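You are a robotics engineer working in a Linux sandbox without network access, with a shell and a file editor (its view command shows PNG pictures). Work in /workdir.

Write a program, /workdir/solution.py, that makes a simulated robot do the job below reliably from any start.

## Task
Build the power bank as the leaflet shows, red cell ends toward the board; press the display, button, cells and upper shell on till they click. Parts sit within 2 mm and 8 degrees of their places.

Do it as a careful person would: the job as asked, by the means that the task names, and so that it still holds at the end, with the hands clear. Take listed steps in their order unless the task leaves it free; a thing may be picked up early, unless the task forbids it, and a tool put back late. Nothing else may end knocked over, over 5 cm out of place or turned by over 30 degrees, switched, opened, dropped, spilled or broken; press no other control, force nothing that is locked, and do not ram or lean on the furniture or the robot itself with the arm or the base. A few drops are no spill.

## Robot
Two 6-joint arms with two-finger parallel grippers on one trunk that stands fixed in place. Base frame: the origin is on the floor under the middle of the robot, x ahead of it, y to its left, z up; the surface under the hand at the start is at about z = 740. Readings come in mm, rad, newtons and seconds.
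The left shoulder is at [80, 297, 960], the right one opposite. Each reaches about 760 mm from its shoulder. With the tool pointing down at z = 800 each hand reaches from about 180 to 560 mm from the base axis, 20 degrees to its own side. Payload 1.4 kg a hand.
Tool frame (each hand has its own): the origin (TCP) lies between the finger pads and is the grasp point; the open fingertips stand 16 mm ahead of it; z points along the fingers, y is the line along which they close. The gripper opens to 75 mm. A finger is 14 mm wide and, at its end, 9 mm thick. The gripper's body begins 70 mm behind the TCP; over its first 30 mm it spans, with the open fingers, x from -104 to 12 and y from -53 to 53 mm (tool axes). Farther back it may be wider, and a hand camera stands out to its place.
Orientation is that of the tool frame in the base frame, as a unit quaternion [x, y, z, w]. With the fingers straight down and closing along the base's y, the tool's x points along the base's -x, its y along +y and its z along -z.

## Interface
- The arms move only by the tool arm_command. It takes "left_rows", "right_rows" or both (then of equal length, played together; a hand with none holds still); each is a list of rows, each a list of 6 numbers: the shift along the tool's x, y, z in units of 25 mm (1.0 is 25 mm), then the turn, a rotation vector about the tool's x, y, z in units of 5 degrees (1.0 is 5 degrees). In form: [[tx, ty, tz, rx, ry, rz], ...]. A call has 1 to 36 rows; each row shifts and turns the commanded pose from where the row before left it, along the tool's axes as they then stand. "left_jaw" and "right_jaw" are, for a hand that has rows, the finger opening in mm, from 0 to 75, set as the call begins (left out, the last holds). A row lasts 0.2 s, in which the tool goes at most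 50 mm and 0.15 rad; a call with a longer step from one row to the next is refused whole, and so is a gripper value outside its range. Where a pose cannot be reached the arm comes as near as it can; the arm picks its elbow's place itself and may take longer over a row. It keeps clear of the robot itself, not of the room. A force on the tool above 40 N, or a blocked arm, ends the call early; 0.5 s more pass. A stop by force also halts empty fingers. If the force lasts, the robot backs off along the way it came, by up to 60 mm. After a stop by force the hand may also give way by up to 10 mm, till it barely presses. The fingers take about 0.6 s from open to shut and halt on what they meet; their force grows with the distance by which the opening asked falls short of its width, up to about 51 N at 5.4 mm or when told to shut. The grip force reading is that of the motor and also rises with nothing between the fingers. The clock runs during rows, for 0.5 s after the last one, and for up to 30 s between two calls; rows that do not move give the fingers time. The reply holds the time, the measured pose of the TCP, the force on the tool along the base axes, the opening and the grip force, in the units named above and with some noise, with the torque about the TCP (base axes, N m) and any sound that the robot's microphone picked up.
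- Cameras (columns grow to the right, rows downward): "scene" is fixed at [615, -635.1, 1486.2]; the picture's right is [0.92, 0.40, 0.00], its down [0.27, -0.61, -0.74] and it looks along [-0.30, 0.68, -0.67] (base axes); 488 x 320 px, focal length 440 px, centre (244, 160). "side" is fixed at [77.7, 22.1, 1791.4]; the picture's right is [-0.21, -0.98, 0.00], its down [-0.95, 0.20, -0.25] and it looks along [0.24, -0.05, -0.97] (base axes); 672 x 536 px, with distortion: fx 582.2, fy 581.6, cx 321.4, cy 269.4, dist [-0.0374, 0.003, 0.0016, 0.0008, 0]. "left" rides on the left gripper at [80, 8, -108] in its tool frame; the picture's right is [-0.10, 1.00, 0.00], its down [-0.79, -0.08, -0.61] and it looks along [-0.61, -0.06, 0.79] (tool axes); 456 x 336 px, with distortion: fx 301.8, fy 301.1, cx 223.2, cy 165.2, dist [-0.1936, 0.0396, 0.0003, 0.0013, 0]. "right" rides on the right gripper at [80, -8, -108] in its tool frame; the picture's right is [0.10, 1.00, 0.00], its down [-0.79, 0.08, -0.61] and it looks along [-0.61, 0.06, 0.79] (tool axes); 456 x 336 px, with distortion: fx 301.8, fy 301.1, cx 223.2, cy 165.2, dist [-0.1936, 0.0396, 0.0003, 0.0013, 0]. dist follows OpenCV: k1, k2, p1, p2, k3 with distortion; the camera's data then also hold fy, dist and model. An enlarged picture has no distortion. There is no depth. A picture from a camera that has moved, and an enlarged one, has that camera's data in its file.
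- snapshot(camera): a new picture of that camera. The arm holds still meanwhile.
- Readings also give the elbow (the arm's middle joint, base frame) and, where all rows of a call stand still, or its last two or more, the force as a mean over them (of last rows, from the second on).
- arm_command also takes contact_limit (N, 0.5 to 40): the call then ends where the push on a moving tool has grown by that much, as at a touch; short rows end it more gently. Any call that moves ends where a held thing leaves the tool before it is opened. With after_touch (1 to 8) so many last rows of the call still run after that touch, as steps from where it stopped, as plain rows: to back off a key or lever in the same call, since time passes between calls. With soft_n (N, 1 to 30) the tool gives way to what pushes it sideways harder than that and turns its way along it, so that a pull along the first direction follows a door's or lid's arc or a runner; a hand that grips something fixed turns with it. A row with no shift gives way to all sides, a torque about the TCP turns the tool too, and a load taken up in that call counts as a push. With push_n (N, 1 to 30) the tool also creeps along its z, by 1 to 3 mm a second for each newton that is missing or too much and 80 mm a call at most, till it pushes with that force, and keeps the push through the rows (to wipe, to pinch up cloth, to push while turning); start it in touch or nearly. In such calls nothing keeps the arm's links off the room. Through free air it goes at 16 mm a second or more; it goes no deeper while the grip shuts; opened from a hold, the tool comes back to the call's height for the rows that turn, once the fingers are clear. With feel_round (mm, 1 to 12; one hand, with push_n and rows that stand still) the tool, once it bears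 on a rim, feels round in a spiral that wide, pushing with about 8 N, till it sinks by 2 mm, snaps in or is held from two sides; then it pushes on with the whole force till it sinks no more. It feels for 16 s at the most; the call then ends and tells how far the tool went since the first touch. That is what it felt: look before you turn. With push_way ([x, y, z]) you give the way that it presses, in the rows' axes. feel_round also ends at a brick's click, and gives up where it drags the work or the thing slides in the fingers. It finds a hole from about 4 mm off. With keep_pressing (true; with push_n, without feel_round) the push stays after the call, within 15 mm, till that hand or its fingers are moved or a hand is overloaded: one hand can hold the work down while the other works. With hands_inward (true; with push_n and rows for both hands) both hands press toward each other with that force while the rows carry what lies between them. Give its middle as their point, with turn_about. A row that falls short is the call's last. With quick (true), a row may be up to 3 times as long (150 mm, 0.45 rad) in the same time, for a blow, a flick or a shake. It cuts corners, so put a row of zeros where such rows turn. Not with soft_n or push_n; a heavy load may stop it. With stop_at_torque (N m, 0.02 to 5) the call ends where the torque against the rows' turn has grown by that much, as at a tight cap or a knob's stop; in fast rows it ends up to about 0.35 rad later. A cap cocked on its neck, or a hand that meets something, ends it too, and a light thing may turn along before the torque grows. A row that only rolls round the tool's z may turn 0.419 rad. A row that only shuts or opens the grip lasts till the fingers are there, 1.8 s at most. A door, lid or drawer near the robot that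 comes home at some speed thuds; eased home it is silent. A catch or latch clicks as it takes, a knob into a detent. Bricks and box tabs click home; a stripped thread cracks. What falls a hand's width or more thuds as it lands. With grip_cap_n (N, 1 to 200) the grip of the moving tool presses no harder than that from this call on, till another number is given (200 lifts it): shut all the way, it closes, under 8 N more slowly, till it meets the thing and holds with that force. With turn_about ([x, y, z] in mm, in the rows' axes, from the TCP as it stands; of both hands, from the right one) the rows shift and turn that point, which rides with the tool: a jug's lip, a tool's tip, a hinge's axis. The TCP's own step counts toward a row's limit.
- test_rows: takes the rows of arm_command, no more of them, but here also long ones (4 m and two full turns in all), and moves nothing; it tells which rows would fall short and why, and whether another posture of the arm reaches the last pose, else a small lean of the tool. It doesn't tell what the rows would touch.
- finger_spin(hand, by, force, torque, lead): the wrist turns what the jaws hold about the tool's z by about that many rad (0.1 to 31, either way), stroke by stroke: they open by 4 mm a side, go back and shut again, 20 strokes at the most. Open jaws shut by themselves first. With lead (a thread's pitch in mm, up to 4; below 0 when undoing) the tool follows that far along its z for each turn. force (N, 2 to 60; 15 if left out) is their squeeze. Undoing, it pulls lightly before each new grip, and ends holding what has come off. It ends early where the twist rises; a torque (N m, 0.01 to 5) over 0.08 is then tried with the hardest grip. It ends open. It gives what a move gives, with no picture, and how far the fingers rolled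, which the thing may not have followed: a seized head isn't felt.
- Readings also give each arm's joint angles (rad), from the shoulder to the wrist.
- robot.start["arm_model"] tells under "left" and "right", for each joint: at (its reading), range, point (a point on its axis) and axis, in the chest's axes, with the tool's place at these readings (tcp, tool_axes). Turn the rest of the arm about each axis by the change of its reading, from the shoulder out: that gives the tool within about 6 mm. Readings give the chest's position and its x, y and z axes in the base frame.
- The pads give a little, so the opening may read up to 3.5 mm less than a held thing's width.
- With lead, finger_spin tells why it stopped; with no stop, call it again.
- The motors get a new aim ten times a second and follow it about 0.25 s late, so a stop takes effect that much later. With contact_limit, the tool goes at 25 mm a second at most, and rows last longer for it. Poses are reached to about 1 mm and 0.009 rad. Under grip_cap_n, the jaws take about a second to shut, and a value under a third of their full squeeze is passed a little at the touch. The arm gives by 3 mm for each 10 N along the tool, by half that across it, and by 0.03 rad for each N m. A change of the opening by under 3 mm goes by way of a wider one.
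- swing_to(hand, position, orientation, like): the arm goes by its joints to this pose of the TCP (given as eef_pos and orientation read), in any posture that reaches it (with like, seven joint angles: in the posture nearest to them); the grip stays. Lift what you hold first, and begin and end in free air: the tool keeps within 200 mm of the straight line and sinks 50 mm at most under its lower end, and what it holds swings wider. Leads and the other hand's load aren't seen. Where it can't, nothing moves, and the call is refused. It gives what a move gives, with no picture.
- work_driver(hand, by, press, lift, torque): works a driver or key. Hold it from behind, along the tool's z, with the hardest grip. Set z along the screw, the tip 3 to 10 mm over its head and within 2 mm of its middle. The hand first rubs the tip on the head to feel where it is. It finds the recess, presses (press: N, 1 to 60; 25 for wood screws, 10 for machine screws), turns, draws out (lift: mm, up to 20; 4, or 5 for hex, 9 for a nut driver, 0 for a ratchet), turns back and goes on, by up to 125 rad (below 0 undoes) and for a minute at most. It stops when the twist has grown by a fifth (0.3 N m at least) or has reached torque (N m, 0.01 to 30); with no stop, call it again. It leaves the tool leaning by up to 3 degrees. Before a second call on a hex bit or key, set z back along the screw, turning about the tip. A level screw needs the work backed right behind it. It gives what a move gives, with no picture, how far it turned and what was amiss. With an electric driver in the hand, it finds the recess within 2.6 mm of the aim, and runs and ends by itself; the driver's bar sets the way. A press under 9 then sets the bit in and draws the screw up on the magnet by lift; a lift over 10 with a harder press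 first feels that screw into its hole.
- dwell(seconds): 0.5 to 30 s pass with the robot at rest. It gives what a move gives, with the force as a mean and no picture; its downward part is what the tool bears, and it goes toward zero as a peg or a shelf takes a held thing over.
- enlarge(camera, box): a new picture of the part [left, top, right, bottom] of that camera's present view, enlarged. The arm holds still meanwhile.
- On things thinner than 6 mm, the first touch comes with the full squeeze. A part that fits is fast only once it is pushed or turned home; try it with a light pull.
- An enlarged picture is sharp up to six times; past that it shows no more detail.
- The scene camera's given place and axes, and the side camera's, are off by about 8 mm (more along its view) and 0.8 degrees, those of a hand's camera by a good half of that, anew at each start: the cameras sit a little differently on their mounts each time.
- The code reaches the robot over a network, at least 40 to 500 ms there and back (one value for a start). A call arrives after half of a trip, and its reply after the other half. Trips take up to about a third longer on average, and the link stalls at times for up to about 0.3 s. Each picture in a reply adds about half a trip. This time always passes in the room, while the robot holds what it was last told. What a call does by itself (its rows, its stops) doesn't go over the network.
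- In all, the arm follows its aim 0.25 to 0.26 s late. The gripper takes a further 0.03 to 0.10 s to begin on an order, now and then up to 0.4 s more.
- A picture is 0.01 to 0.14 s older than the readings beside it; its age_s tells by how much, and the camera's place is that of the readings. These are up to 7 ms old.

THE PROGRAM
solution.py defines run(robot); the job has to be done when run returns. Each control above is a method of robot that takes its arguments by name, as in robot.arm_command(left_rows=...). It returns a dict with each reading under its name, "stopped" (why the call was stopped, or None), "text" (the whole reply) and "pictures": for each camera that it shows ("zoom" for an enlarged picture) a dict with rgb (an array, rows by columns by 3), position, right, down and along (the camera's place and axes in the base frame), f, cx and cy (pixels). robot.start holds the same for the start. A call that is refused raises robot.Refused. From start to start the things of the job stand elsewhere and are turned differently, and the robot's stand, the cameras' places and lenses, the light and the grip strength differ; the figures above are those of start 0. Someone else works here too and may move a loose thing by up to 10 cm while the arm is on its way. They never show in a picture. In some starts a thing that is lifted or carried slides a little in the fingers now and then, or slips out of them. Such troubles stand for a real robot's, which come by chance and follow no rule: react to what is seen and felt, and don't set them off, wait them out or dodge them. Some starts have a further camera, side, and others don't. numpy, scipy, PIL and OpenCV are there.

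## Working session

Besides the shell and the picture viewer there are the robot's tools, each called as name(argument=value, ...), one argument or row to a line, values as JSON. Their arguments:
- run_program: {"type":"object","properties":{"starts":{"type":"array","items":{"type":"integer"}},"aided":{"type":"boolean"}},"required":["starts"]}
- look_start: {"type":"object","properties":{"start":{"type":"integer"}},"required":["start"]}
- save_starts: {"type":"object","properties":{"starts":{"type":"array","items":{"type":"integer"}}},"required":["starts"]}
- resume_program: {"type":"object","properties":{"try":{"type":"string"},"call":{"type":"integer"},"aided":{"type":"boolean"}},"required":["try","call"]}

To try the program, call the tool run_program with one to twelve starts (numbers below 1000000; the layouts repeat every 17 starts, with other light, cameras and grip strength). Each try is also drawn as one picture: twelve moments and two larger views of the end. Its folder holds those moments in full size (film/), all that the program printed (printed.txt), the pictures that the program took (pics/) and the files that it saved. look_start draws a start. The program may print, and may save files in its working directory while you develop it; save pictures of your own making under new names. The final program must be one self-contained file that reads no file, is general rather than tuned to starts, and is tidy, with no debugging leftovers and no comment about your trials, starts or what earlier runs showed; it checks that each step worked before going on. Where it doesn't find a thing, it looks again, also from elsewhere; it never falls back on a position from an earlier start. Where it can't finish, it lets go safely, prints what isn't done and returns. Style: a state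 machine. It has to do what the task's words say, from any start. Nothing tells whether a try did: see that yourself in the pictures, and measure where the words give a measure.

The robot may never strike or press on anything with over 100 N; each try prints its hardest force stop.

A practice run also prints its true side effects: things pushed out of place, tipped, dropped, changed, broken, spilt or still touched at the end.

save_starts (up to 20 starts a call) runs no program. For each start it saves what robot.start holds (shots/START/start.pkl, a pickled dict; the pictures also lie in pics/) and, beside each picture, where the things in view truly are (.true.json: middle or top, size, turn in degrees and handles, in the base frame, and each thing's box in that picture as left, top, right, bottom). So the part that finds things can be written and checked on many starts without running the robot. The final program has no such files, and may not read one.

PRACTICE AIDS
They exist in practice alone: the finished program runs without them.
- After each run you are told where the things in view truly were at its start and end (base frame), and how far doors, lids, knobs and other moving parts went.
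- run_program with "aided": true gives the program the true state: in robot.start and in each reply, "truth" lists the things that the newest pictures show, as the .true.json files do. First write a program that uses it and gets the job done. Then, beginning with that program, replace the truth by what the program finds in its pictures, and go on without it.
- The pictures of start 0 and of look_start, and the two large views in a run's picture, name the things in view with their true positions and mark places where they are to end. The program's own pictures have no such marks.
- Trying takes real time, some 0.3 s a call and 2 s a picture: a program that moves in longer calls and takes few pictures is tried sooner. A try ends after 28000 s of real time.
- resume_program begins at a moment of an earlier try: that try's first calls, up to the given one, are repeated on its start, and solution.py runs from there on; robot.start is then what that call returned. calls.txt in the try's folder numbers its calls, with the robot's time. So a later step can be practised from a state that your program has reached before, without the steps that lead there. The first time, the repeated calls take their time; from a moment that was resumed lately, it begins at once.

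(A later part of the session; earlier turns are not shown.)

```bash
cd /workdir && cat src/60_world.py src/65_search.py
```

```text
# ---------------------------------------------------------------------------
# The things on the bench
# ---------------------------------------------------------------------------

BENCH_TOP, MAT_THICKNESS = 740.0, 3.0
FINGER_SHAPES = [Shape([(UNKNOWN, points) for _, points in finger_solids(0) if points[:, 1].mean() * sign > 0])
                 for sign in (1, -1)]
GRIPPER_BODY = Shape([box(UNKNOWN, (-104, 15), both(60), (-100, -58))])


def hand_shapes(arm):
    hand = arm.pose()
    return [(GRIPPER_BODY, hand)] + [(shape, hand @ shift(y=sign * arm.width / 2))
                                     for shape, sign in zip(FINGER_SHAPES, (1, -1))]


@dataclass
class Ground:
    """What a thing rests on: how far that rises over the bench, and the doubt in its height and its slope."""
    rise: float = 0.0
    mm: float = 0.3
    slope: float = 0.004


class Thing:
    """A part. Its node is its pose on the bench, or in the frame of the arm or the shell that carries it."""

    def __init__(self, kind, belief):
        self.kind, self.belief = kind, belief
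        self.node = belief.add(SAME, np.zeros(6))
        self.carrier = None
        self.known = False

    def pose(self):
        return self.node.value if self.carrier is None else self.carrier.pose() @ self.node.value

    def middle(self):
        return apply(self.pose(), self.kind.shape.middle)

    def points(self):
        return apply(self.pose(), self.kind.shape.points)

    def hand_to(self, carrier):
        self.belief.assign(self.node, self.pose if carrier is None else lambda: inv(carrier.pose()) @ self.pose())
        self.carrier = carrier

    def slack(self, mm, angle, off_plane=0.1):
        """The covariance of its sliding and turning so far between the pads or on the bench, and a share of it off them."""
        normal = self.node.value[1 if isinstance(self.carrier, Arm) else 2, :3]
        along = np.outer(normal, normal)
        plane, visible = np.eye(3) - along, np.diag([float(axis != self.kind.spin) for axis in range(3)])
        motion = block_diag(mm * (plane + off_plane * along), angle * visible @ (along + off_plane * plane))
        motion[:3] += np.cross(self.kind.shape.middle, motion[3:].T).T
        return motion @ motion.T

    def loosen(self, *amounts):
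        self.belief.loosen(self.node, self.slack(*amounts))

    def put(self, T, carrier=None, sigma=(20, 20, 20, 0.25, 0.25, 0.25)):
        """Forgets where it was and takes it to be about here."""
        self.carrier, self.known, self.node.value = carrier, True, T
        self.belief.loosen(self.node, sigma, keep=0)

    def rest(self, ground):
        """Takes in that it rests on some ground, but not in what is plainly seen to be otherwise."""
        face, points = self.kind.face_down(self.pose()), self.kind.shape.points
        foot = self.kind.shape.middle + face * ((points - self.kind.shape.middle) @ face).max()
        level = np.array([axis for axis in np.eye(3) if abs(axis @ face) < 0.5])
        sigma = np.array([ground.slope, ground.slope, ground.mm])
        if self.kind.spin is not None and not face[self.kind.spin]:
            sigma[:2][level[:, self.kind.spin] == 0] = 0.004

        def error():
            return np.r_[level @ self.pose()[2, :3], apply(self.pose(), foot)[2] - BENCH_TOP - ground.rise]

        odd = error() ** 2 > 9 * (self.belief.spread(error).diagonal() + sigma ** 2)
        self.belief.observe(error, np.diag(1 / (sigma ** 2 + odd * error() ** 2)))


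class World:
    def __init__(self, robot):
        self.belief = Belief()
        self.arms = [Arm(robot, self.belief, side) for side in ("left", "right")]
        self.things = [Thing(kind, self.belief) for kind in KINDS for _ in range(kind.number)]
        self.shell = self.things[0]
        self.seated = {}    # the things that sit in their seats, by the number of their step

    def riders(self, carrier):
        return [thing for thing in self.things if thing.known and thing.carrier is carrier]

    def loose(self, kind):
        return [thing for thing in self.things if thing.kind is kind and thing not in self.seated.values()]

    def whole_shape(self, thing):
        """A thing's shape, with all that sits in it."""
        added = [(colour, apply(rider.node.value, points)) for rider in self.seated.values() if rider.carrier is thing
                 for colour, points in rider.kind.solids]
        return Shape(thing.kind.solids + added) if added else thing.kind.shape

    def scene(self, arm, without=None):
        """What may hide a thing from an arm's camera, or show behind it."""
        gone = [without, *(self.seated.values() if without is self.shell or not self.shell.known else ())]
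        return hand_shapes(arm) + [(thing.kind.shape, thing.pose()) for thing in self.things
                                   if thing.known and thing not in gone]

    def take_in(self, arm, thing, picture, fit):
        back = inv(fit.T) @ picture.eye
        self.belief.observe(lambda: twist(back @ inv(arm.eye()) @ thing.pose()), fit.information, fit.pull)
        picture.eye = arm.eye()

    def find_fingers(self, arm, picture):
        """Learns from the fingers how the camera sits on the hand."""
        shape, picture.eye = Shape(finger_solids(arm.width)), arm.mount.value
        spread = self.belief.spread(lambda: inv(arm.mount.value))
        reach = picture.f / 130 * (1 + 2.5 * math.sqrt(spread[1, 1]))
        fit = fit_shape(picture, shape, slide_shape(picture, shape, SAME, (), reach), SAME, spread)
        if fit.support > 0.5:
            back = inv(fit.T) @ picture.eye
            self.belief.observe(lambda: twist(back @ inv(arm.mount.value)), fit.information, fit.pull)
        picture.eye = arm.eye()
        return fit.support > 0.5

    def doubt(self, arm, thing):
        """The covariance of a thing's pose as an arm's camera sees it."""
        return self.belief.spread(lambda: inv(arm.eye()) @ thing.pose())

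    def measure(self, arm, thing, picture, slack, veils=()):
        """Seeks a thing in a picture where it should be, then up to `slack` mm from there; tells whether it is found."""
        picture.eye = arm.eye()
        shape, T, others = self.whole_shape(thing), thing.pose(), [*self.scene(arm, thing), *veils]
        spread = self.doubt(arm, thing)

        def seek(mm):
            loose = spread + thing.slack(mm, min(mm / shape.reach, 0.2))
            reach = 2.5 * picture.scale(thing.middle()) * math.sqrt(loose.diagonal()[:3].max())
            return fit_shape(picture, shape, slide_shape(picture, shape, T, others, reach), T, loose, others)

        fit = seek(0.7)
        if fit.support < 0.85:
            fit = max((fit.support + 0.08, 0, fit), *((wide.support, 1, wide) for wide in [seek(slack / 2)]))[2]
        if fit.support < 0.5 or fit.count < 15:
            return False
        stray = twist(inv(T) @ fit.T)
        if stray @ np.linalg.solve(np.eye(6) + fit.information @ spread, fit.information @ stray) > 20:
            moved = np.linalg.norm(apply(fit.T, shape.middle) - apply(T, shape.middle))
            thing.loosen(0.3 + moved, 0.005 + np.linalg.norm(stray[3:]))
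        self.take_in(arm, thing, picture, fit)
        return True

    def see(self, arm, thing, slack=6.0, points=None):
        """Measures a thing in a new picture of it, or of these points."""
        margin = 3 + slack + 2 * math.sqrt(self.doubt(arm, thing).diagonal()[:3].max())
        return self.measure(arm, thing, arm.picture(thing.points() if points is None else points, margin), slack)

    def seat_error(self, arm, thing, seat):
        """How far from its seat a part shows, in mm across the line of sight; endless where it does not show there."""
        shape = thing.kind.shape
        veil = Shape([box(UNKNOWN, *zip(shape.low - 2, shape.high + 2))])
        thing.put(seat, self.shell, np.zeros(6))
        picture = arm.picture(thing.points(), 26)
        if not self.measure(arm, self.shell, picture, 6, [(veil, thing.pose())]):
            return math.inf
        T, others, scale = thing.pose(), self.scene(arm, thing), picture.scale(thing.middle())
        fits = [fit_shape(picture, shape, start, T, thing.slack(mm, 0.03 * mm, 1), others)
                for start, mm in ((T, 1.2), (slide_shape(picture, shape, T, others, 7 * scale), 4))]
        fit = fits[fits[1].support > fits[0].support + 0.1]
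        thing.loosen(3, 0.1, 1)
        if fit.support < 0.45:
            return math.inf
        self.take_in(arm, thing, picture, fit)
        moved = picture.project(apply(fit.T, shape.points)) - picture.project(apply(T, shape.points))
        return float(np.linalg.norm(moved, axis=1).max() / scale)


# ---------------------------------------------------------------------------
# Finding things
# ---------------------------------------------------------------------------

class Window:
    """A square grid of samples about a point of a picture, to compare a shape's colours with."""

    def __init__(self, picture, shape, point, others, margin, grain):
        self.picture, self.shape = picture, shape
        self.step = max(grain * picture.scale(point), 1.0)
        self.half, self.margin = (math.ceil(mm * picture.scale(point) / self.step) for mm in (1.2 * shape.reach, margin))
        offsets = self.step * np.arange(-self.half - self.margin, self.half + self.margin + 1)
        self.pixels = picture.project(point) + np.stack(np.meshgrid(offsets, offsets), -1)
        behind = picture.render(others, self.pixels.reshape(-1, 2))[1].reshape(self.pixels.shape[:2])
        self.visible = picture.holds(self.pixels) & (behind != UNKNOWN)
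        self.bare = self.visible & (behind == BACKGROUND)
        other = np.maximum(picture.suits(behind, self.pixels), picture.suits(BACKGROUND, self.pixels)) + 0.01
        self.gains = {}
        for colour in set(shape.colour) - {UNKNOWN}:
            own = picture.suits(colour, self.pixels)
            self.gains[colour] = np.float32(self.visible * (own - other) / (own + other))
        if HOLE in self.gains:
            self.gains[HOLE] = -self.gains[shape.colour[0]]
        # Metal mirrors the bench and the mat, so their colours tell nothing against it.
        self.mirrored = picture.suits(BACKGROUND, self.pixels) > picture.suits(METAL, self.pixels) + 0.01
        if METAL in self.gains:
            self.gains[METAL][self.mirrored] = 0

    def colours(self, T, pixels):
        return self.picture.render([(self.shape, T)], pixels.reshape(-1, 2))[1].reshape(pixels.shape[:2])

    def best_shift(self, T):
        """The shape's score where it fits best, and its pose moved there across the bench."""
        drawn = self.colours(T, self.pixels[self.margin:-self.margin, self.margin:-self.margin])
        scores = sum(cv2.matchTemplate(gain, np.float32(drawn == colour), cv2.TM_CCORR) for colour, gain in self.gains.items())
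        moved = (np.unravel_index(scores.argmax(), scores.shape)[::-1] - np.full(2, self.margin)) * self.step
        middle = apply(T, self.shape.middle)
        there = self.picture.onto_plane(self.picture.project(middle) + moved, middle[2])[0]
        return float(scores.max()), pose(there - middle) @ T

    def likeness(self, T):
        """How well the colours in and about the shape suit it, up to 1, and the share of it that is in view."""
        drawn = self.colours(T, self.pixels)
        inside = drawn != BACKGROUND
        rim = cv2.dilate(np.uint8(inside), np.ones((2 * self.margin + 1,) * 2)) > cv2.dilate(np.uint8(inside), np.ones((3, 3)))
        own = sum(gain[drawn == colour].sum() for colour, gain in self.gains.items())
        spill = (self.gains[self.shape.colour[0]][rim] > 0).sum()
        counted = (inside & self.visible & (drawn != UNKNOWN) & ~(self.mirrored & (drawn == METAL))).sum()
        return (own - spill) / (counted + spill + 1), (inside & self.visible).sum() / (inside.sum() + 1)


def mark_evidence(picture, T, others, middle, radius, hole):
    """From -1 to 1: whether a round hole, or a plain place, shows where it should; 0 where that is out of sight."""
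    angles = np.arange(24) * 15 * DEG
    rings = np.array([0.2, 0.45, 0.7, 1.25, 1.5])[:, None, None] * np.c_[np.cos(angles), np.sin(angles), 0 * angles]
    points = apply(T, middle + radius * rings).reshape(-1, 3)
    pixels = picture.project(points)
    facing = unit(picture.eye[:3, 3] - apply(T, middle)) @ T[:3, 2] * (1 if middle[2] > 0 else -1)
    hidden = picture.render(others, pixels)[0] < apply(inv(picture.eye), points)[:, 2] - 3
    if facing * radius * picture.scale(points[0]) < 2 or facing < 0.25 or hidden.any() or not picture.holds(pixels).all():
        return 0.0
    tone = cv2.remap(picture.tone[..., 0], np.float32(pixels[None]), None, cv2.INTER_LINEAR).reshape(5, -1)
    off = np.abs(tone - np.median(tone[3:]))
    inside, rim = off[:3].mean(), off[3:].mean()
    return float(np.clip((inside - 1.5 * rim - 0.04 if hole else 0.1 - inside - rim) / 0.05, -1, 1))


def likeness(picture, kind, shape, T, others):
    alike, in_view = Window(picture, shape, apply(T, shape.middle), others, 4, shape.reach / 70).likeness(T)
    return alike + 0.1 * sum(mark_evidence(picture, T, others, *mark) for mark in kind.marks), in_view


@dataclass
class Match:
    fit: Fit
    likeness: float
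    in_view: float

    def sure(self):
        return self.likeness > 0.45 and self.fit.support > 0.6 and self.fit.count >= 15 and self.in_view > 0.7


def recognise(picture, kind, shape, point, others):
    """Tries a shape in all the ways in which it can rest near a point of the bench; gives the best match."""
    window = Window(picture, shape, point + 8 * Z, others, shape.reach, shape.reach / 22)
    guesses = []
    for face in kind.faces:
        yaws = np.arange(1 if kind.spin is not None and face[kind.spin] else 24) * 15 * DEG
        tries = [window.best_shift(kind.resting(face, point, yaw)) for yaw in yaws]
        guesses += [(score, T) for k, (score, T) in enumerate(tries)
                    if score >= max(tries[k - 1][0], tries[(k + 1) % len(tries)][0])]
    guesses.sort(key=lambda guess: -guess[0])
    matches = []
    for score, T in guesses[:6]:
        if score < 0.7 * guesses[0][0]:
            break
        middle = apply(T, shape.middle)
        near = Window(picture, shape, middle, others, shape.reach / 6, shape.reach / 35)
        turned = (pose(middle) @ turn(Z, yaw * DEG) @ pose(-middle) @ T for yaw in (0, -3, 3, -6, 6, -9, 9))
        T = max(map(near.best_shift, turned), key=lambda guess: guess[0])[1]
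        tilt = 0.05 if shape.reach > 50 else 0.12
        fit = fit_shape(picture, shape, T, T, np.diag(np.square([5, 5, 5, tilt, tilt, tilt])), others)
        matches.append(Match(fit, *likeness(picture, kind, shape, fit.T, others)))
    return max(matches, default=Match(Fit(SAME), -1, 0),
               key=lambda match: match.likeness + match.fit.support / 2 + 0.03 * match.fit.T[2, 2])


def patches(picture, kind, scene):
    """Points of the bench at which a patch of a kind's colour lies amid bench or mat, the largest first."""
    own, ground, covered = picture.suits(kind.colour), picture.suits(BACKGROUND), picture.covered(scene, 5)
    mask = cv2.morphologyEx(np.uint8((own > 0.1) & (own > ground) & ~covered), cv2.MORPH_CLOSE, np.ones((3, 3)))
    _, _, sizes, centres = cv2.connectedComponentsWithStats(mask)
    reach, found = kind.shape.reach, []
    ring = (reach + 8) * np.array([(math.cos(a), math.sin(a), 0) for a in np.arange(24) * 15 * DEG])
    for (_, _, width, height, area), centre in zip(sizes[1:], centres[1:]):
        point = picture.onto_plane(centre, BENCH_TOP + 8)[0]
        scale = picture.scale(point)
        if area < max(5, (0.15 * reach * scale) ** 2) or max(width, height) > (3 * reach * kind.number + 10) * scale:
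            continue
        around = picture.project(point + ring)
        u, v = np.int32(around[picture.holds(around)].T)
        if (ground[v, u] > 0.03).sum() > 0.35 * (~covered[v, u]).sum():
            found.append((-area, len(found), point - 8 * Z))
    return [point for _, _, point in sorted(found)]


def ground_under(picture, shape, T, others):
    """What a thing rests on, judged by the colours about its foot."""
    foot = apply(T, shape.corners) * (1, 1, 0)
    foot = cv2.convexHull(np.float32(foot[:, :2]))[:, 0]
    rim = np.linspace(foot, np.roll(foot, 1, 0), 8).reshape(-1, 2)
    away = rim - rim.mean(0)
    rim += 4 * away / np.linalg.norm(away, axis=1, keepdims=True)
    pixels = picture.project(np.c_[rim, np.full(len(rim), BENCH_TOP)])
    owner = picture.render([(shape, T), *others], pixels)[2]
    free = picture.holds(pixels) & ((owner < 0) | (owner > len(FINGER_SHAPES) + 1))
    bench, mat = (picture.suits(colour, pixels[free]) for colour in (BENCH, MAT))
    bench, mat = (((a > b) & (a > 0.005)).sum() / (free.sum() + 0.1) for a, b in ((bench, mat), (mat, bench)))
    if bench + mat < 0.6:
        return Ground(5, 6, 0.25)
    return Ground() if mat < 0.03 and bench > 0.8 else Ground(MAT_THICKNESS * mat / (bench + mat), 1.3, 0.05)


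class Finder:
    def __init__(self, world):
        self.world = world
        self.misses = []    # kinds and places at which a thing was looked for closely, in vain

    def adopt(self, arm, thing, picture, match):
        ground = ground_under(picture, self.world.whole_shape(thing), match.fit.T, self.world.scene(arm, thing))
        thing.put(match.fit.T)
        self.world.take_in(arm, thing, picture, match.fit)
        thing.rest(ground)

    def examine(self, arm, thing, point):
        """Looks closely at a point of the bench, and takes a thing to be there if it surely shows."""
        shape = self.world.whole_shape(thing)
        for _ in range(2):
            picture = arm.picture([point + 8 * Z], 1.2 * shape.reach + 12)
            match = recognise(picture, thing.kind, shape, point, self.world.scene(arm, thing))
            middle = apply(match.fit.T, shape.middle)
            if match.likeness < 0.3 or picture.holds(picture.project(apply(match.fit.T, shape.points))).all():
                break
            point = np.r_[middle[:2], BENCH_TOP]
        misses = sum(kind is thing.kind and np.linalg.norm(middle - place) < 12 for kind, place in self.misses)
        found = match.sure() and misses < 2
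        if found:
            self.adopt(arm, thing, picture, match)
        return found

    def in_view(self, arm, thing, picture):
        corners = apply(thing.pose(), thing.kind.shape.corners)
        hidden = picture.render(hand_shapes(arm), picture.project(corners))[2] >= 0
        return (np.abs(arm.pixels(corners) - 0.5) < 0.48).all() and not hidden.any()

    def spot(self, arm, picture):
        """Goes through a wide picture: measures the loose things known to be in it, and seeks the missing ones."""
        for kind in KINDS:
            for thing in self.world.loose(kind):
                picture.eye = arm.eye()
                if thing.known and thing.carrier is None and self.in_view(arm, thing, picture):
                    thing.known = self.world.see(arm, thing)
        for kind in KINDS:
            tried = []
            while missing := [thing for thing in self.world.loose(kind) if not thing.known]:
                picture.eye = arm.eye()
                points = [point for point in patches(picture, kind, self.world.scene(arm))
                          if all(np.linalg.norm(point - old) > 0.6 * kind.shape.reach for old in tried)]
                if not points or len(tried) >= 5 + kind.number:
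                    break
                tried.append(points[0])
                self.examine(arm, missing[0], points[0])

    def confirm(self, arm, thing):
        """Looks at a thing from near by; tells whether it lies as was thought, and else learns how it does."""
        shape, point = self.world.whole_shape(thing), np.r_[thing.middle()[:2], BENCH_TOP]
        picture = arm.picture(thing.points(), 14)
        seen = self.world.measure(arm, thing, picture, 10)
        others = self.world.scene(arm, thing)
        match = recognise(picture, thing.kind, shape, point, others)
        before = likeness(picture, thing.kind, shape, thing.pose(), others)[0]
        if match.sure() and (not seen or match.likeness > before + 0.06 and match.in_view > 0.95):
            self.adopt(arm, thing, picture, match)
            return False
        if not seen:
            self.lose(arm, thing)
        return seen

    def lose(self, arm, thing):
        """Notes that a thing is not where it was, and looks round for it."""
        self.misses.append((thing.kind, thing.middle()))
        thing.hand_to(None)
        thing.known = False
        self.spot(arm, arm.picture())
```

```bash
cd /workdir && cat src/20_shapes.py src/25_palette.py src/30_vision.py src/40_belief.py
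```

```text
# ---------------------------------------------------------------------------
# Shapes: unions of convex solids, each of one colour
# ---------------------------------------------------------------------------

COLOURS = ("bench", "mat", "white", "black", "grey", "metal", "yellow", "red", "purple", "blue", "green", "finger",
           "background", "hole", "unknown")
(BENCH, MAT, WHITE, BLACK, GREY, METAL, YELLOW, RED, PURPLE, BLUE, GREEN, FINGER,
 BACKGROUND, HOLE, UNKNOWN) = range(len(COLOURS))


def box(colour, x, y, z):
    return colour, np.array(list(itertools.product(x, y, z)), float)


def rounded(colour, x, y, z, radius, top=0.0, bottom=0.0):
    """A box with rounded upright edges and a chamfer at its top and its bottom."""
    points = []
    for height, inset in {0: (z[0], bottom), 1: (z[0] + bottom, 0), 2: (z[1] - top, 0), 3: (z[1], top)}.values():
        for quarter, (cx, cy) in enumerate([(x[1] - radius, y[1] - radius), (x[0] + radius, y[1] - radius),
                                            (x[0] + radius, y[0] + radius), (x[1] - radius, y[0] + radius)]):
            for a in np.linspace(0, math.pi / 2, 4 if radius > 2 else 2) + quarter * math.pi / 2:
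                r = max(radius - inset, 0.01)
                points.append((cx + r * math.cos(a), cy + r * math.sin(a), height))
    return colour, np.array(points)


def lathe(colour, profile, centre=(0, 0), axis=2, sides=28):
    """A round body about an axis; the profile lists (place along the axis, radius)."""
    a = (np.arange(sides) + 0.5) * 2 * math.pi / sides
    rings = [np.c_[centre[0] + r * np.cos(a), centre[1] + r * np.sin(a), np.full(sides, h)] for h, r in profile]
    return colour, np.roll(np.vstack(rings), axis - 2, axis=1)


def roofed(colour, x, y, z, ridge_x, ridge_y, rise):
    """A box whose top narrows to a smaller rectangle over its last `rise` mm."""
    return colour, np.vstack([box(colour, x, y, (z[0], z[1] - rise))[1], box(colour, ridge_x, ridge_y, z[1:])[1]])


def both(half):
    return -half, half


class Shape:
    """Casts rays at a union of convex solids and lists their outlines."""

    def __init__(self, solids):
        self.solids = solids
        self.colour = np.array([colour for colour, _ in solids])
        self.points = np.vstack([points for _, points in solids])
        planes, edges, self.spans, first = [], [], [], 0
        for number, (_, points) in enumerate(solids):
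            hull = ConvexHull(points)
            _, keep, face = np.unique(hull.equations.round(4), axis=0, return_index=True, return_inverse=True)
            face = face.ravel() + sum(map(len, planes))
            for i, others in enumerate(hull.neighbors):
                for j in others[(others > i) & (face[others] != face[i])]:
                    a, b = np.intersect1d(hull.simplices[i], hull.simplices[j]) + first
                    edges.append((a, b, face[i], face[j], number))
            self.spans.append((face.min(), face.max() + 1))
            planes.append(hull.equations[keep])
            first += len(points)
        self.planes = np.vstack(planes)
        self.edges = np.array(edges)
        self.boxes = np.array([[points.min(0), points.max(0)] for _, points in solids])
        self.low, self.high = self.points.min(0), self.points.max(0)
        self.middle = (self.low + self.high) / 2
        self.reach = float(np.linalg.norm(self.high - self.middle))
        self.corners = box(0, *zip(self.low, self.high))[1]

    def cast(self, eye, rays):
        """For each ray from the eye: how far along it the first hit lies, and on which solid."""
        def crossing(low, high, inverse):
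            first, second = (low - eye)[:, None] * inverse, (high - eye)[:, None] * inverse
            return np.minimum(first, second).max(0) <= np.maximum(first, second).min(0)

        depth, solid = np.full(len(rays), np.inf), np.full(len(rays), -1)
        rays = np.ascontiguousarray(rays.T)
        inverse = 1 / np.where(np.abs(rays) < 1e-12, 1e-12, rays)
        some = np.flatnonzero(crossing(self.low, self.high, inverse))
        inverse = np.ascontiguousarray(inverse[:, some])
        room = -(self.planes[:, :3] @ eye + self.planes[:, 3])
        for number, ((a, b), bounds) in enumerate(zip(self.spans, self.boxes) if len(some) else ()):
            near = some[crossing(*bounds, inverse)]
            slope = self.planes[a:b, :3] @ rays[:, near]
            t = room[a:b, None] / np.where(slope == 0, 1e-12, slope)
            enter = np.where(slope < 0, t, 0).max(0)
            hit = (enter <= np.where(slope >= 0, t, np.inf).min(0)) & (enter < depth[near]) & (enter > 0)
            depth[near[hit]], solid[near[hit]] = enter[hit], number
        return depth, solid

    def outline(self, eye):
        """The edges at which a solid turns away from the eye."""
        facing = self.planes[:, :3] @ eye + self.planes[:, 3] > 0
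        return self.edges[facing[self.edges[:, 2]] != facing[self.edges[:, 3]]]


# For each colour, the blobs of tones in which it shows: share, middle, and the lower triangle of its spread's root.
# Tones are relative to that of the lit bench. Glossy colours mirror the bench and the mat.
PALETTE = {
    BENCH: [(0.62, (-0.23, -0.01, -0.01), (0.224, 0.003, 0.020, 0.006, 0.004, 0.022)),
            (0.38, (-0.66, -0.01, -0.03), (0.256, -0.003, 0.021, 0.005, 0.005, 0.032))],
    MAT: [(0.67, (0.01, -0.71, 0.39), (0.208, -0.011, 0.062, -0.004, -0.001, 0.022)),
          (0.33, (-0.49, -0.65, 0.41), (0.247, -0.006, 0.083, 0.007, -0.013, 0.037))],
    WHITE: [(0.50, (-0.01, 0.18, 0.10), (0.250, -0.001, 0.020, 0.014, -0.001, 0.025)),
            (0.40, (-0.46, 0.19, 0.07), (0.322, -0.003, 0.021, 0.011, -0.004, 0.027)),
            (0.09, (-0.38, 0.03, 0.00), (0.212, 0.017, 0.083, -0.015, -0.092, 0.074))],
    BLACK: [(0.54, (-1.27, 0.17, 0.11), (0.301, -0.001, 0.024, 0.013, -0.004, 0.030)),
            (0.28, (-1.43, 0.05, 0.03), (0.319, 0.008, 0.050, -0.002, 0.020, 0.033)),
            (0.19, (-1.62, -0.05, 0.20), (0.293, -0.035, 0.117, 0.018, -0.055, 0.042))],
    GREY: [(0.75, (-0.66, 0.15, 0.16), (0.248, 0.000, 0.018, 0.005, -0.002, 0.021)),
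           (0.25, (-1.17, 0.14, 0.11), (0.232, 0.001, 0.039, 0.005, 0.006, 0.028))],
    METAL: [(0.34, (-0.23, 0.19, 0.08), (0.344, -0.004, 0.026, 0.015, -0.009, 0.034)),
            (0.28, (-0.45, 0.02, -0.05), (0.255, 0.001, 0.032, 0.005, 0.013, 0.025)),
            (0.19, (-0.25, -0.51, 0.33), (0.198, -0.006, 0.080, 0.001, -0.010, 0.020)),
            (0.19, (-0.40, 0.04, 0.12), (0.261, 0.016, 0.127, 0.016, -0.066, 0.080))],
    YELLOW: [(0.65, (0.02, 0.33, -1.11), (0.282, -0.013, 0.037, 0.016, -0.098, 0.237)),
             (0.35, (-0.55, 0.26, -0.83), (0.301, 0.017, 0.069, -0.085, -0.184, 0.168))],
    RED: [(0.47, (-0.29, 1.11, 0.05), (0.330, 0.030, 0.164, 0.018, -0.013, 0.046)),
          (0.39, (-0.02, 1.40, 0.00), (0.233, 0.017, 0.061, 0.007, -0.011, 0.034)),
          (0.14, (-0.45, 1.19, 0.25), (0.324, 0.117, 0.120, -0.042, -0.031, 0.040))],
    PURPLE: [(0.48, (-0.22, 0.44, 0.88), (0.217, 0.003, 0.029, 0.004, 0.017, 0.033)),
             (0.32, (-0.62, 0.38, 0.74), (0.398, -0.001, 0.051, 0.016, 0.073, 0.053)),
             (0.20, (-0.56, 0.25, 0.64), (0.261, 0.014, 0.090, 0.027, -0.015, 0.230))],
    BLUE: [(0.52, (-0.14, -0.51, 0.81), (0.311, 0.011, 0.036, -0.002, -0.011, 0.024)),
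           (0.48, (0.02, -0.41, 0.76), (0.264, -0.032, 0.069, 0.005, -0.026, 0.025))],
    GREEN: [(0.55, (-0.78, -0.33, -0.19), (0.349, 0.059, 0.183, 0.038, 0.084, 0.033)),
            (0.45, (-0.56, -0.77, -0.36), (0.236, -0.013, 0.117, -0.002, 0.031, 0.025))],
    FINGER: [(0.74, (-1.20, 0.13, 0.08), (0.222, -0.005, 0.036, 0.008, 0.003, 0.037)),
             (0.26, (-1.10, 0.01, 0.18), (0.208, -0.002, 0.082, 0.012, -0.043, 0.044))],
}


# ---------------------------------------------------------------------------
# Pictures: colours, edges and the fitting of shapes
# ---------------------------------------------------------------------------

TONE_LOW, TONE_HIGH, TONE_STEPS = np.array([-3.0, -1.8, -2.4]), np.array([0.7, 1.8, 1.8]), np.array([25, 181, 211])


def tones(rgb):
    """Brightness and two colour ratios, all as logarithms."""
    logs = np.log(rgb + np.float32(10))
    return np.stack([np.log(rgb.max(-1) + np.float32(10)),
                     logs[..., 0] - logs[..., 1], logs[..., 2] - logs[..., 1]], -1)


def colour_table():
    """For each step of tone, how likely it is to be each colour."""
    grid = np.stack(np.meshgrid(*map(np.linspace, TONE_LOW, TONE_HIGH, TONE_STEPS), indexing="ij"), -1).reshape(-1, 3)
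    table = np.zeros((len(COLOURS), len(grid)), np.float32)
    for colour, blobs in PALETTE.items():
        for share, middle, triangle in blobs:
            root = np.zeros((3, 3))
            root[np.tril_indices(3)] = triangle
            far = (((grid - middle) @ np.linalg.inv(root).T) ** 2).sum(1)
            table[colour] += share / np.linalg.det(root) * (1 + far / 5) ** -4
    table **= 0.7
    table /= table.sum(0) + 0.2
    table[BACKGROUND] = table[BENCH] + table[MAT]
    return table


SUITS = colour_table()
USUAL_BENCH_TONE = (5.15, -0.18, -0.16)


def bench_tone(rgb):
    """The tone of the lit bench in a picture, or None where too little of it shows."""
    tone = tones(rgb[::2, ::2].astype(np.float32)).reshape(-1, 3)
    tone = tone[(np.abs(tone[:, 1] + 0.19) < 0.13) & (np.abs(tone[:, 2] + 0.16) < 0.12) & (tone[:, 0] > 4.3)]
    if len(tone) < 1500:
        return None
    lit = tone[tone[:, 0] >= np.median(tone[:, 0])]
    return np.median(lit, 0)


class Picture:
    """An undistorted picture. `eye` is the camera's pose in the frame in which shapes are placed."""

    def __init__(self, data, balance, eye=np.eye(4)):
        self.f, self.centre = data["f"], np.array([data["cx"], data["cy"]])
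        self.rgb = cv2.GaussianBlur(np.asarray(data["rgb"], np.float32), (0, 0), 0.6)
        self.size = np.array(self.rgb.shape[1::-1])
        self.eye = eye
        self.tone = tones(self.rgb) - np.float32(balance)
        steps = np.rint((self.tone - TONE_LOW) / (TONE_HIGH - TONE_LOW) * (TONE_STEPS - 1)).astype(np.int32)
        self.index = np.ravel_multi_index(tuple(np.moveaxis(steps, -1, 0)), TONE_STEPS, mode="clip").astype(np.int32)

    def project(self, points):
        local = apply(inv(self.eye), points)
        return self.centre + self.f * local[..., :2] / np.maximum(local[..., 2:], 1.0)

    def rays(self, pixels):
        pixels = np.atleast_2d(pixels)
        return np.c_[(pixels - self.centre) / self.f, np.ones(len(pixels))] @ self.eye[:3, :3].T

    def onto_plane(self, pixels, height):
        rays = self.rays(pixels)
        return self.eye[:3, 3] + rays * ((height - self.eye[2, 3]) / rays[:, 2:])

    def scale(self, point):
        """Pixels to the mm at a point."""
        return self.f / max(apply(inv(self.eye), point)[2], 20)

    def holds(self, pixels, margin=0):
        return ((pixels >= margin) & (pixels <= self.size - 1 - margin)).all(-1)

    def suits(self, colour, pixels=None):
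        if pixels is None:
            return SUITS[colour][self.index]
        u, v = np.moveaxis(np.clip(np.rint(pixels), 0, self.size - 1).astype(int), -1, 0)
        return SUITS[colour, self.index[v, u]]

    def render(self, scene, pixels):
        """Depth, colour, shape and solid seen at these pixels, for a scene of (shape, pose) pairs."""
        rays = self.rays(pixels)
        depth, colour = np.full(len(rays), np.inf), np.full(len(rays), BACKGROUND)
        owner, solid = np.full(len(rays), -1), np.full(len(rays), -1)
        for number, (shape, T) in enumerate(scene):
            far, which = shape.cast(apply(inv(T), self.eye[:3, 3]), rays @ T[:3, :3])
            nearer = far < depth
            depth[nearer], colour[nearer] = far[nearer], shape.colour[which[nearer]]
            owner[nearer], solid[nearer] = number, which[nearer]
        return depth, colour, owner, solid

    def covered(self, scene, margin):
        """The pixels that a scene covers, with so many more about them."""
        pixels = np.stack(np.meshgrid(*(np.arange(0.5, n, 2) for n in self.size)), -1)
        owner = self.render(scene, pixels.reshape(-1, 2))[2].reshape(pixels.shape[:2])
        return cv2.resize(cv2.dilate(np.uint8(owner >= 0), np.ones((margin | 1,) * 2)), tuple(self.size)) > 0


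@dataclass
class Outline:
    """Points on a shape's visible colour edges in one picture."""
    points: np.ndarray      # in the shape's frame
    pixels: np.ndarray
    normals: np.ndarray     # in the picture, from the inner colour to the outer
    inner: np.ndarray
    outer: np.ndarray
    edges: np.ndarray
    places: np.ndarray


def find_outline(picture, shape, T, others=(), spacing=5.0, most=500):
    edges = shape.outline(apply(inv(T), picture.eye[:3, 3]))
    ends = shape.points[edges[:, :2]]
    ahead = apply(inv(picture.eye) @ T, ends)[..., 2].min(1) > 20
    edges, ends = edges[ahead], ends[ahead]
    tips = picture.project(apply(T, ends))
    along = tips[:, 1] - tips[:, 0]
    lengths = np.linalg.norm(along, axis=1) + 1e-9
    total = np.r_[0, np.cumsum(lengths)]
    marks = np.arange(spacing / 2, total[-1], spacing)
    which = np.searchsorted(total, marks) - 1
    places = (marks - total[which]) / lengths[which]
    points = ends[which, 0] + places[:, None] * (ends[which, 1] - ends[which, 0])
    pixels = picture.project(apply(T, points))
    keep = np.flatnonzero(picture.holds(pixels, 3))
    keep = keep[::max(1, len(keep) // (3 * most))]
    which, places, points, pixels = which[keep], places[keep], points[keep], pixels[keep]
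    normals = (along / lengths[:, None])[which][:, ::-1] * (1, -1)
    sides = np.vstack([pixels + step * normals for step in (-0.6, 0.6, -2, 2)])
    depth, colour, owner, solid = (a.reshape(4, -1) for a in picture.render([(shape, T), *others], sides))
    own_depth = apply(inv(picture.eye) @ T, points)[:, 2]
    own = (owner == 0) & (solid == edges[which, 4])
    flip = own[1].astype(int)
    rows = np.arange(len(points))
    inner, outer = colour[flip, rows], colour[1 - flip, rows]
    keep = ((own[0] != own[1]) & (inner != outer) & (inner < HOLE) & (outer < HOLE) & (colour[:2] == colour[2:]).all(0)
            & (depth[1 - flip, rows] > own_depth - 1.5 * own_depth / picture.f - 1.0))
    normals = normals * (1 - 2 * flip)[:, None]
    return Outline(*(a[keep] for a in (points, pixels, normals, inner, outer, edges[which, :2], places)))


def find_edges(picture, outline, reach):
    """Seeks each outline point's edge along its normal: the offsets in pixels and how clear they are, 0 to 1."""
    side = 4
    steps = np.arange(-reach - side, reach + side + 1)
    line = (outline.pixels[:, None] + steps[:, None] * outline.normals[:, None]).astype(np.float32)
    across = (outline.normals[:, None, ::-1] * (1, -1)).astype(np.float32)
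    rgb = sum(cv2.remap(picture.rgb, line + k * across, None, cv2.INTER_LINEAR, borderMode=cv2.BORDER_REPLICATE)
              for k in (-1.5, 0, 1.5)) / 3
    inner, outer = picture.suits(outline.inner[:, None], line), picture.suits(outline.outer[:, None], line)
    n = len(steps)

    def mean(values, offsets):
        return sum(values[:, side + k:n - side + k] for k in offsets) / len(offsets)

    share = 1 / (inner + outer + 0.01)
    before, after = mean(inner * share, (-4, -3, -2)), mean(outer * share, (2, 3, 4))
    slope = np.linalg.norm(rgb[:, 2:] - rgb[:, :-2], axis=2)[:, side - 2:n - side]
    left, middle, right = slope[:, :-2], slope[:, 1:-1], slope[:, 2:]
    contrast = middle / (middle + 4 + 0.05 * mean(rgb.max(2), (0,)))
    clarity = before * after * contrast * (middle >= left) * (middle >= right)
    best = (clarity * (1 - 0.35 * (steps[side:-side] / reach) ** 2)).argmax(1)
    rows = np.arange(len(best))
    left, middle, right = left[rows, best], middle[rows, best], right[rows, best]
    return best - reach + 0.5 * (right - left) / np.maximum(2 * middle - left - right, 1e-3), clarity[rows, best]


def edge_slopes(picture, T, outline):
    """How each outline point moves along its normal, in pixels, with a twist of the shape."""
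    to_camera = inv(picture.eye) @ T
    local = apply(to_camera, outline.points)
    lean = -(outline.normals * local[:, :2]).sum(1) / local[:, 2]
    push = (np.c_[outline.normals, lean] * (picture.f / local[:, 2:])) @ to_camera[:3, :3]
    return np.c_[push, np.cross(outline.points, push)], picture.f / local[:, 2]


@dataclass
class Fit:
    """A shape's pose, with the cost of a twist t away from it: t @ information @ t / 2 - pull @ t."""
    T: np.ndarray
    support: float = 0.0    # the share of the expected outline that was found
    count: int = 0          # outline points found
    information: np.ndarray = None
    pull: np.ndarray = None


def fit_shape(picture, shape, T, prior, spread, others=(), reaches=(10, 6, 3, 2)):
    """Moves a shape from T till its outline lies on the picture's edges, as far as `spread` about `prior` allows."""
    stiffness = np.linalg.inv(spread + 1e-10 * np.eye(6))
    for reach in reaches:
        outline = find_outline(picture, shape, T, others)
        if len(outline.points) < 6:
            return Fit(T)
        offsets, clarity = find_edges(picture, outline, reach)
        slopes, scale = edge_slopes(picture, T, outline)
        noise = np.hypot(0.45, 0.06 * scale)
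        weight = np.clip(clarity / 0.4, 0, 1) ** 2 / (3 * noise) ** 2
        stray, step = twist(inv(prior) @ T), np.zeros(6)
        for width in np.geomspace(max(reach, 2), max(reach / 3, 1), 5):
            robust = weight / (1 + ((offsets - slopes @ step) / (width * noise / 0.6)) ** 2) ** 2
            information = slopes.T @ (slopes * robust[:, None])
            step = np.linalg.solve(information + stiffness, slopes.T @ (robust * offsets) - stiffness @ stray)
        T = T @ untwist(step)
    left = offsets - slopes @ step
    good = (np.abs(left) < 2.2 * noise) & (clarity > 0.15)
    middle = outline.points.mean(0)
    sight = middle - apply(inv(T), picture.eye[:3, 3])
    lever = np.vstack([np.cross(middle, np.eye(3)).T, np.eye(3)])
    flaw = 0.004 ** 2 * lever @ lever.T
    flaw[:3, :3] += 0.08 ** 2 * np.eye(3) + 0.005 ** 2 * np.outer(sight, sight)
    damping = np.linalg.inv(np.eye(6) + information @ flaw)
    return Fit(T, float(good.mean()), int(good.sum()), damping @ information, damping @ slopes.T @ (robust * left))


def slide_shape(picture, shape, T, others=(), reach=40):
    """A shape's pose, moved across the picture to where its outline best parts its colours."""
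    outline = find_outline(picture, shape, T, others, most=80)
    if len(outline.points) < 8:
        return T
    keep = slice(None, None, max(1, len(outline.points) // 120))
    pixels, normals, inner, outer = (a[keep] for a in (outline.pixels, outline.normals, outline.inner, outline.outer))
    best = np.zeros(2)
    for stride in (max(reach / 10, 1.5), 1.0):
        steps = np.arange(-reach, reach + 0.1, stride)
        shifts = best + np.stack(np.meshgrid(steps, steps), -1).reshape(-1, 2)
        scores = 0
        for way, wanted, unwanted in ((-1, inner, outer), (1, outer, inner)):
            probes = pixels + way * (1.5 + stride * 0.7) * normals + shifts[:, None]
            yes, no = picture.suits(wanted, probes), picture.suits(unwanted, probes)
            scores = scores + (picture.holds(probes) * (yes - no) / (yes + no + 0.02)).mean(1) / 2
        best, reach = shifts[(scores - 1e-4 * np.abs(shifts).sum(1)).argmax()], math.ceil(stride)
    middle = apply(T, outline.points.mean(0))
    before, after = picture.rays(picture.project(middle) + np.array([(0, 0), best]))
    eye = picture.eye[:3, 3]
    return shift(*eye) @ pose(rotation=rotation_onto(before, after)) @ shift(*-eye) @ T


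# ---------------------------------------------------------------------------
# What is known, and how well: one Kalman filter for the arms' faults and the things' poses
# ---------------------------------------------------------------------------

@dataclass(eq=False)
class Node:
    """A vector or a pose, and its rows in the filter."""
    value: np.ndarray
    span: slice


def nudged(value, step):
    return value @ untwist(step) if value.ndim == 2 else value + step


def difference(a, b):
    return twist(inv(a) @ b) if a.ndim == 2 else b - a


class Belief:
    def __init__(self):
        self.nodes, self.cov = [], np.zeros((0, 0))

    def add(self, value, sigma):
        node = Node(value, slice(len(self.cov), len(self.cov) + len(sigma)))
        self.nodes.append(node)
        self.cov = block_diag(self.cov, np.diag(np.square(sigma)))
        return node

    def loosen(self, node, spread, keep=1.0):
        """Adds to a node's doubts, given as sigmas or as a covariance, and keeps a share of the old ones."""
        self.cov[node.span] *= keep
        self.cov[:, node.span] *= keep
        self.cov[node.span, node.span] += spread if np.ndim(spread) == 2 else np.diag(np.square(spread))

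    def slopes(self, function):
        """A function of the nodes: its value, and how that changes with each row of the filter."""
        base, small = function(), 1e-5
        slopes = np.zeros((len(difference(base, base)), len(self.cov)))
        for node in self.nodes:
            value, size = node.value, node.span.stop - node.span.start
            node.value = nudged(value, small * np.sqrt(np.arange(1, size + 1)))
            if not np.array_equal(function(), base):
                for row, step in enumerate(small * np.eye(size), node.span.start):
                    node.value = nudged(value, step)
                    slopes[:, row] = difference(base, function()) / small
            node.value = value
        return base, slopes

    def spread(self, function):
        slopes = self.slopes(function)[1]
        return slopes @ self.cov @ slopes.T

    def assign(self, node, function):
        """Gives a node the value of a function of the nodes, with all its doubts."""
        node.value, slopes = self.slopes(function)
        change = np.eye(len(self.cov))
        change[node.span] = slopes
        self.cov = change @ self.cov @ change.T

    def observe(self, error, information, pull=0.0):
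        """Takes in that the vector e = error() costs e @ information @ e / 2 - pull @ e."""
        before, step = [node.value for node in self.nodes], np.zeros(len(self.cov))
        for _ in range(3):
            value, slopes = self.slopes(error)
            shared = self.cov @ slopes.T
            gain = shared @ np.linalg.inv(np.eye(len(value)) + information @ slopes @ shared)
            step = gain @ (pull - information @ (value - slopes @ step))
            for node, old in zip(self.nodes, before):
                node.value = nudged(old, step[node.span])
        self.cov -= gain @ information @ shared.T
        self.cov = (self.cov + self.cov.T) / 2
```

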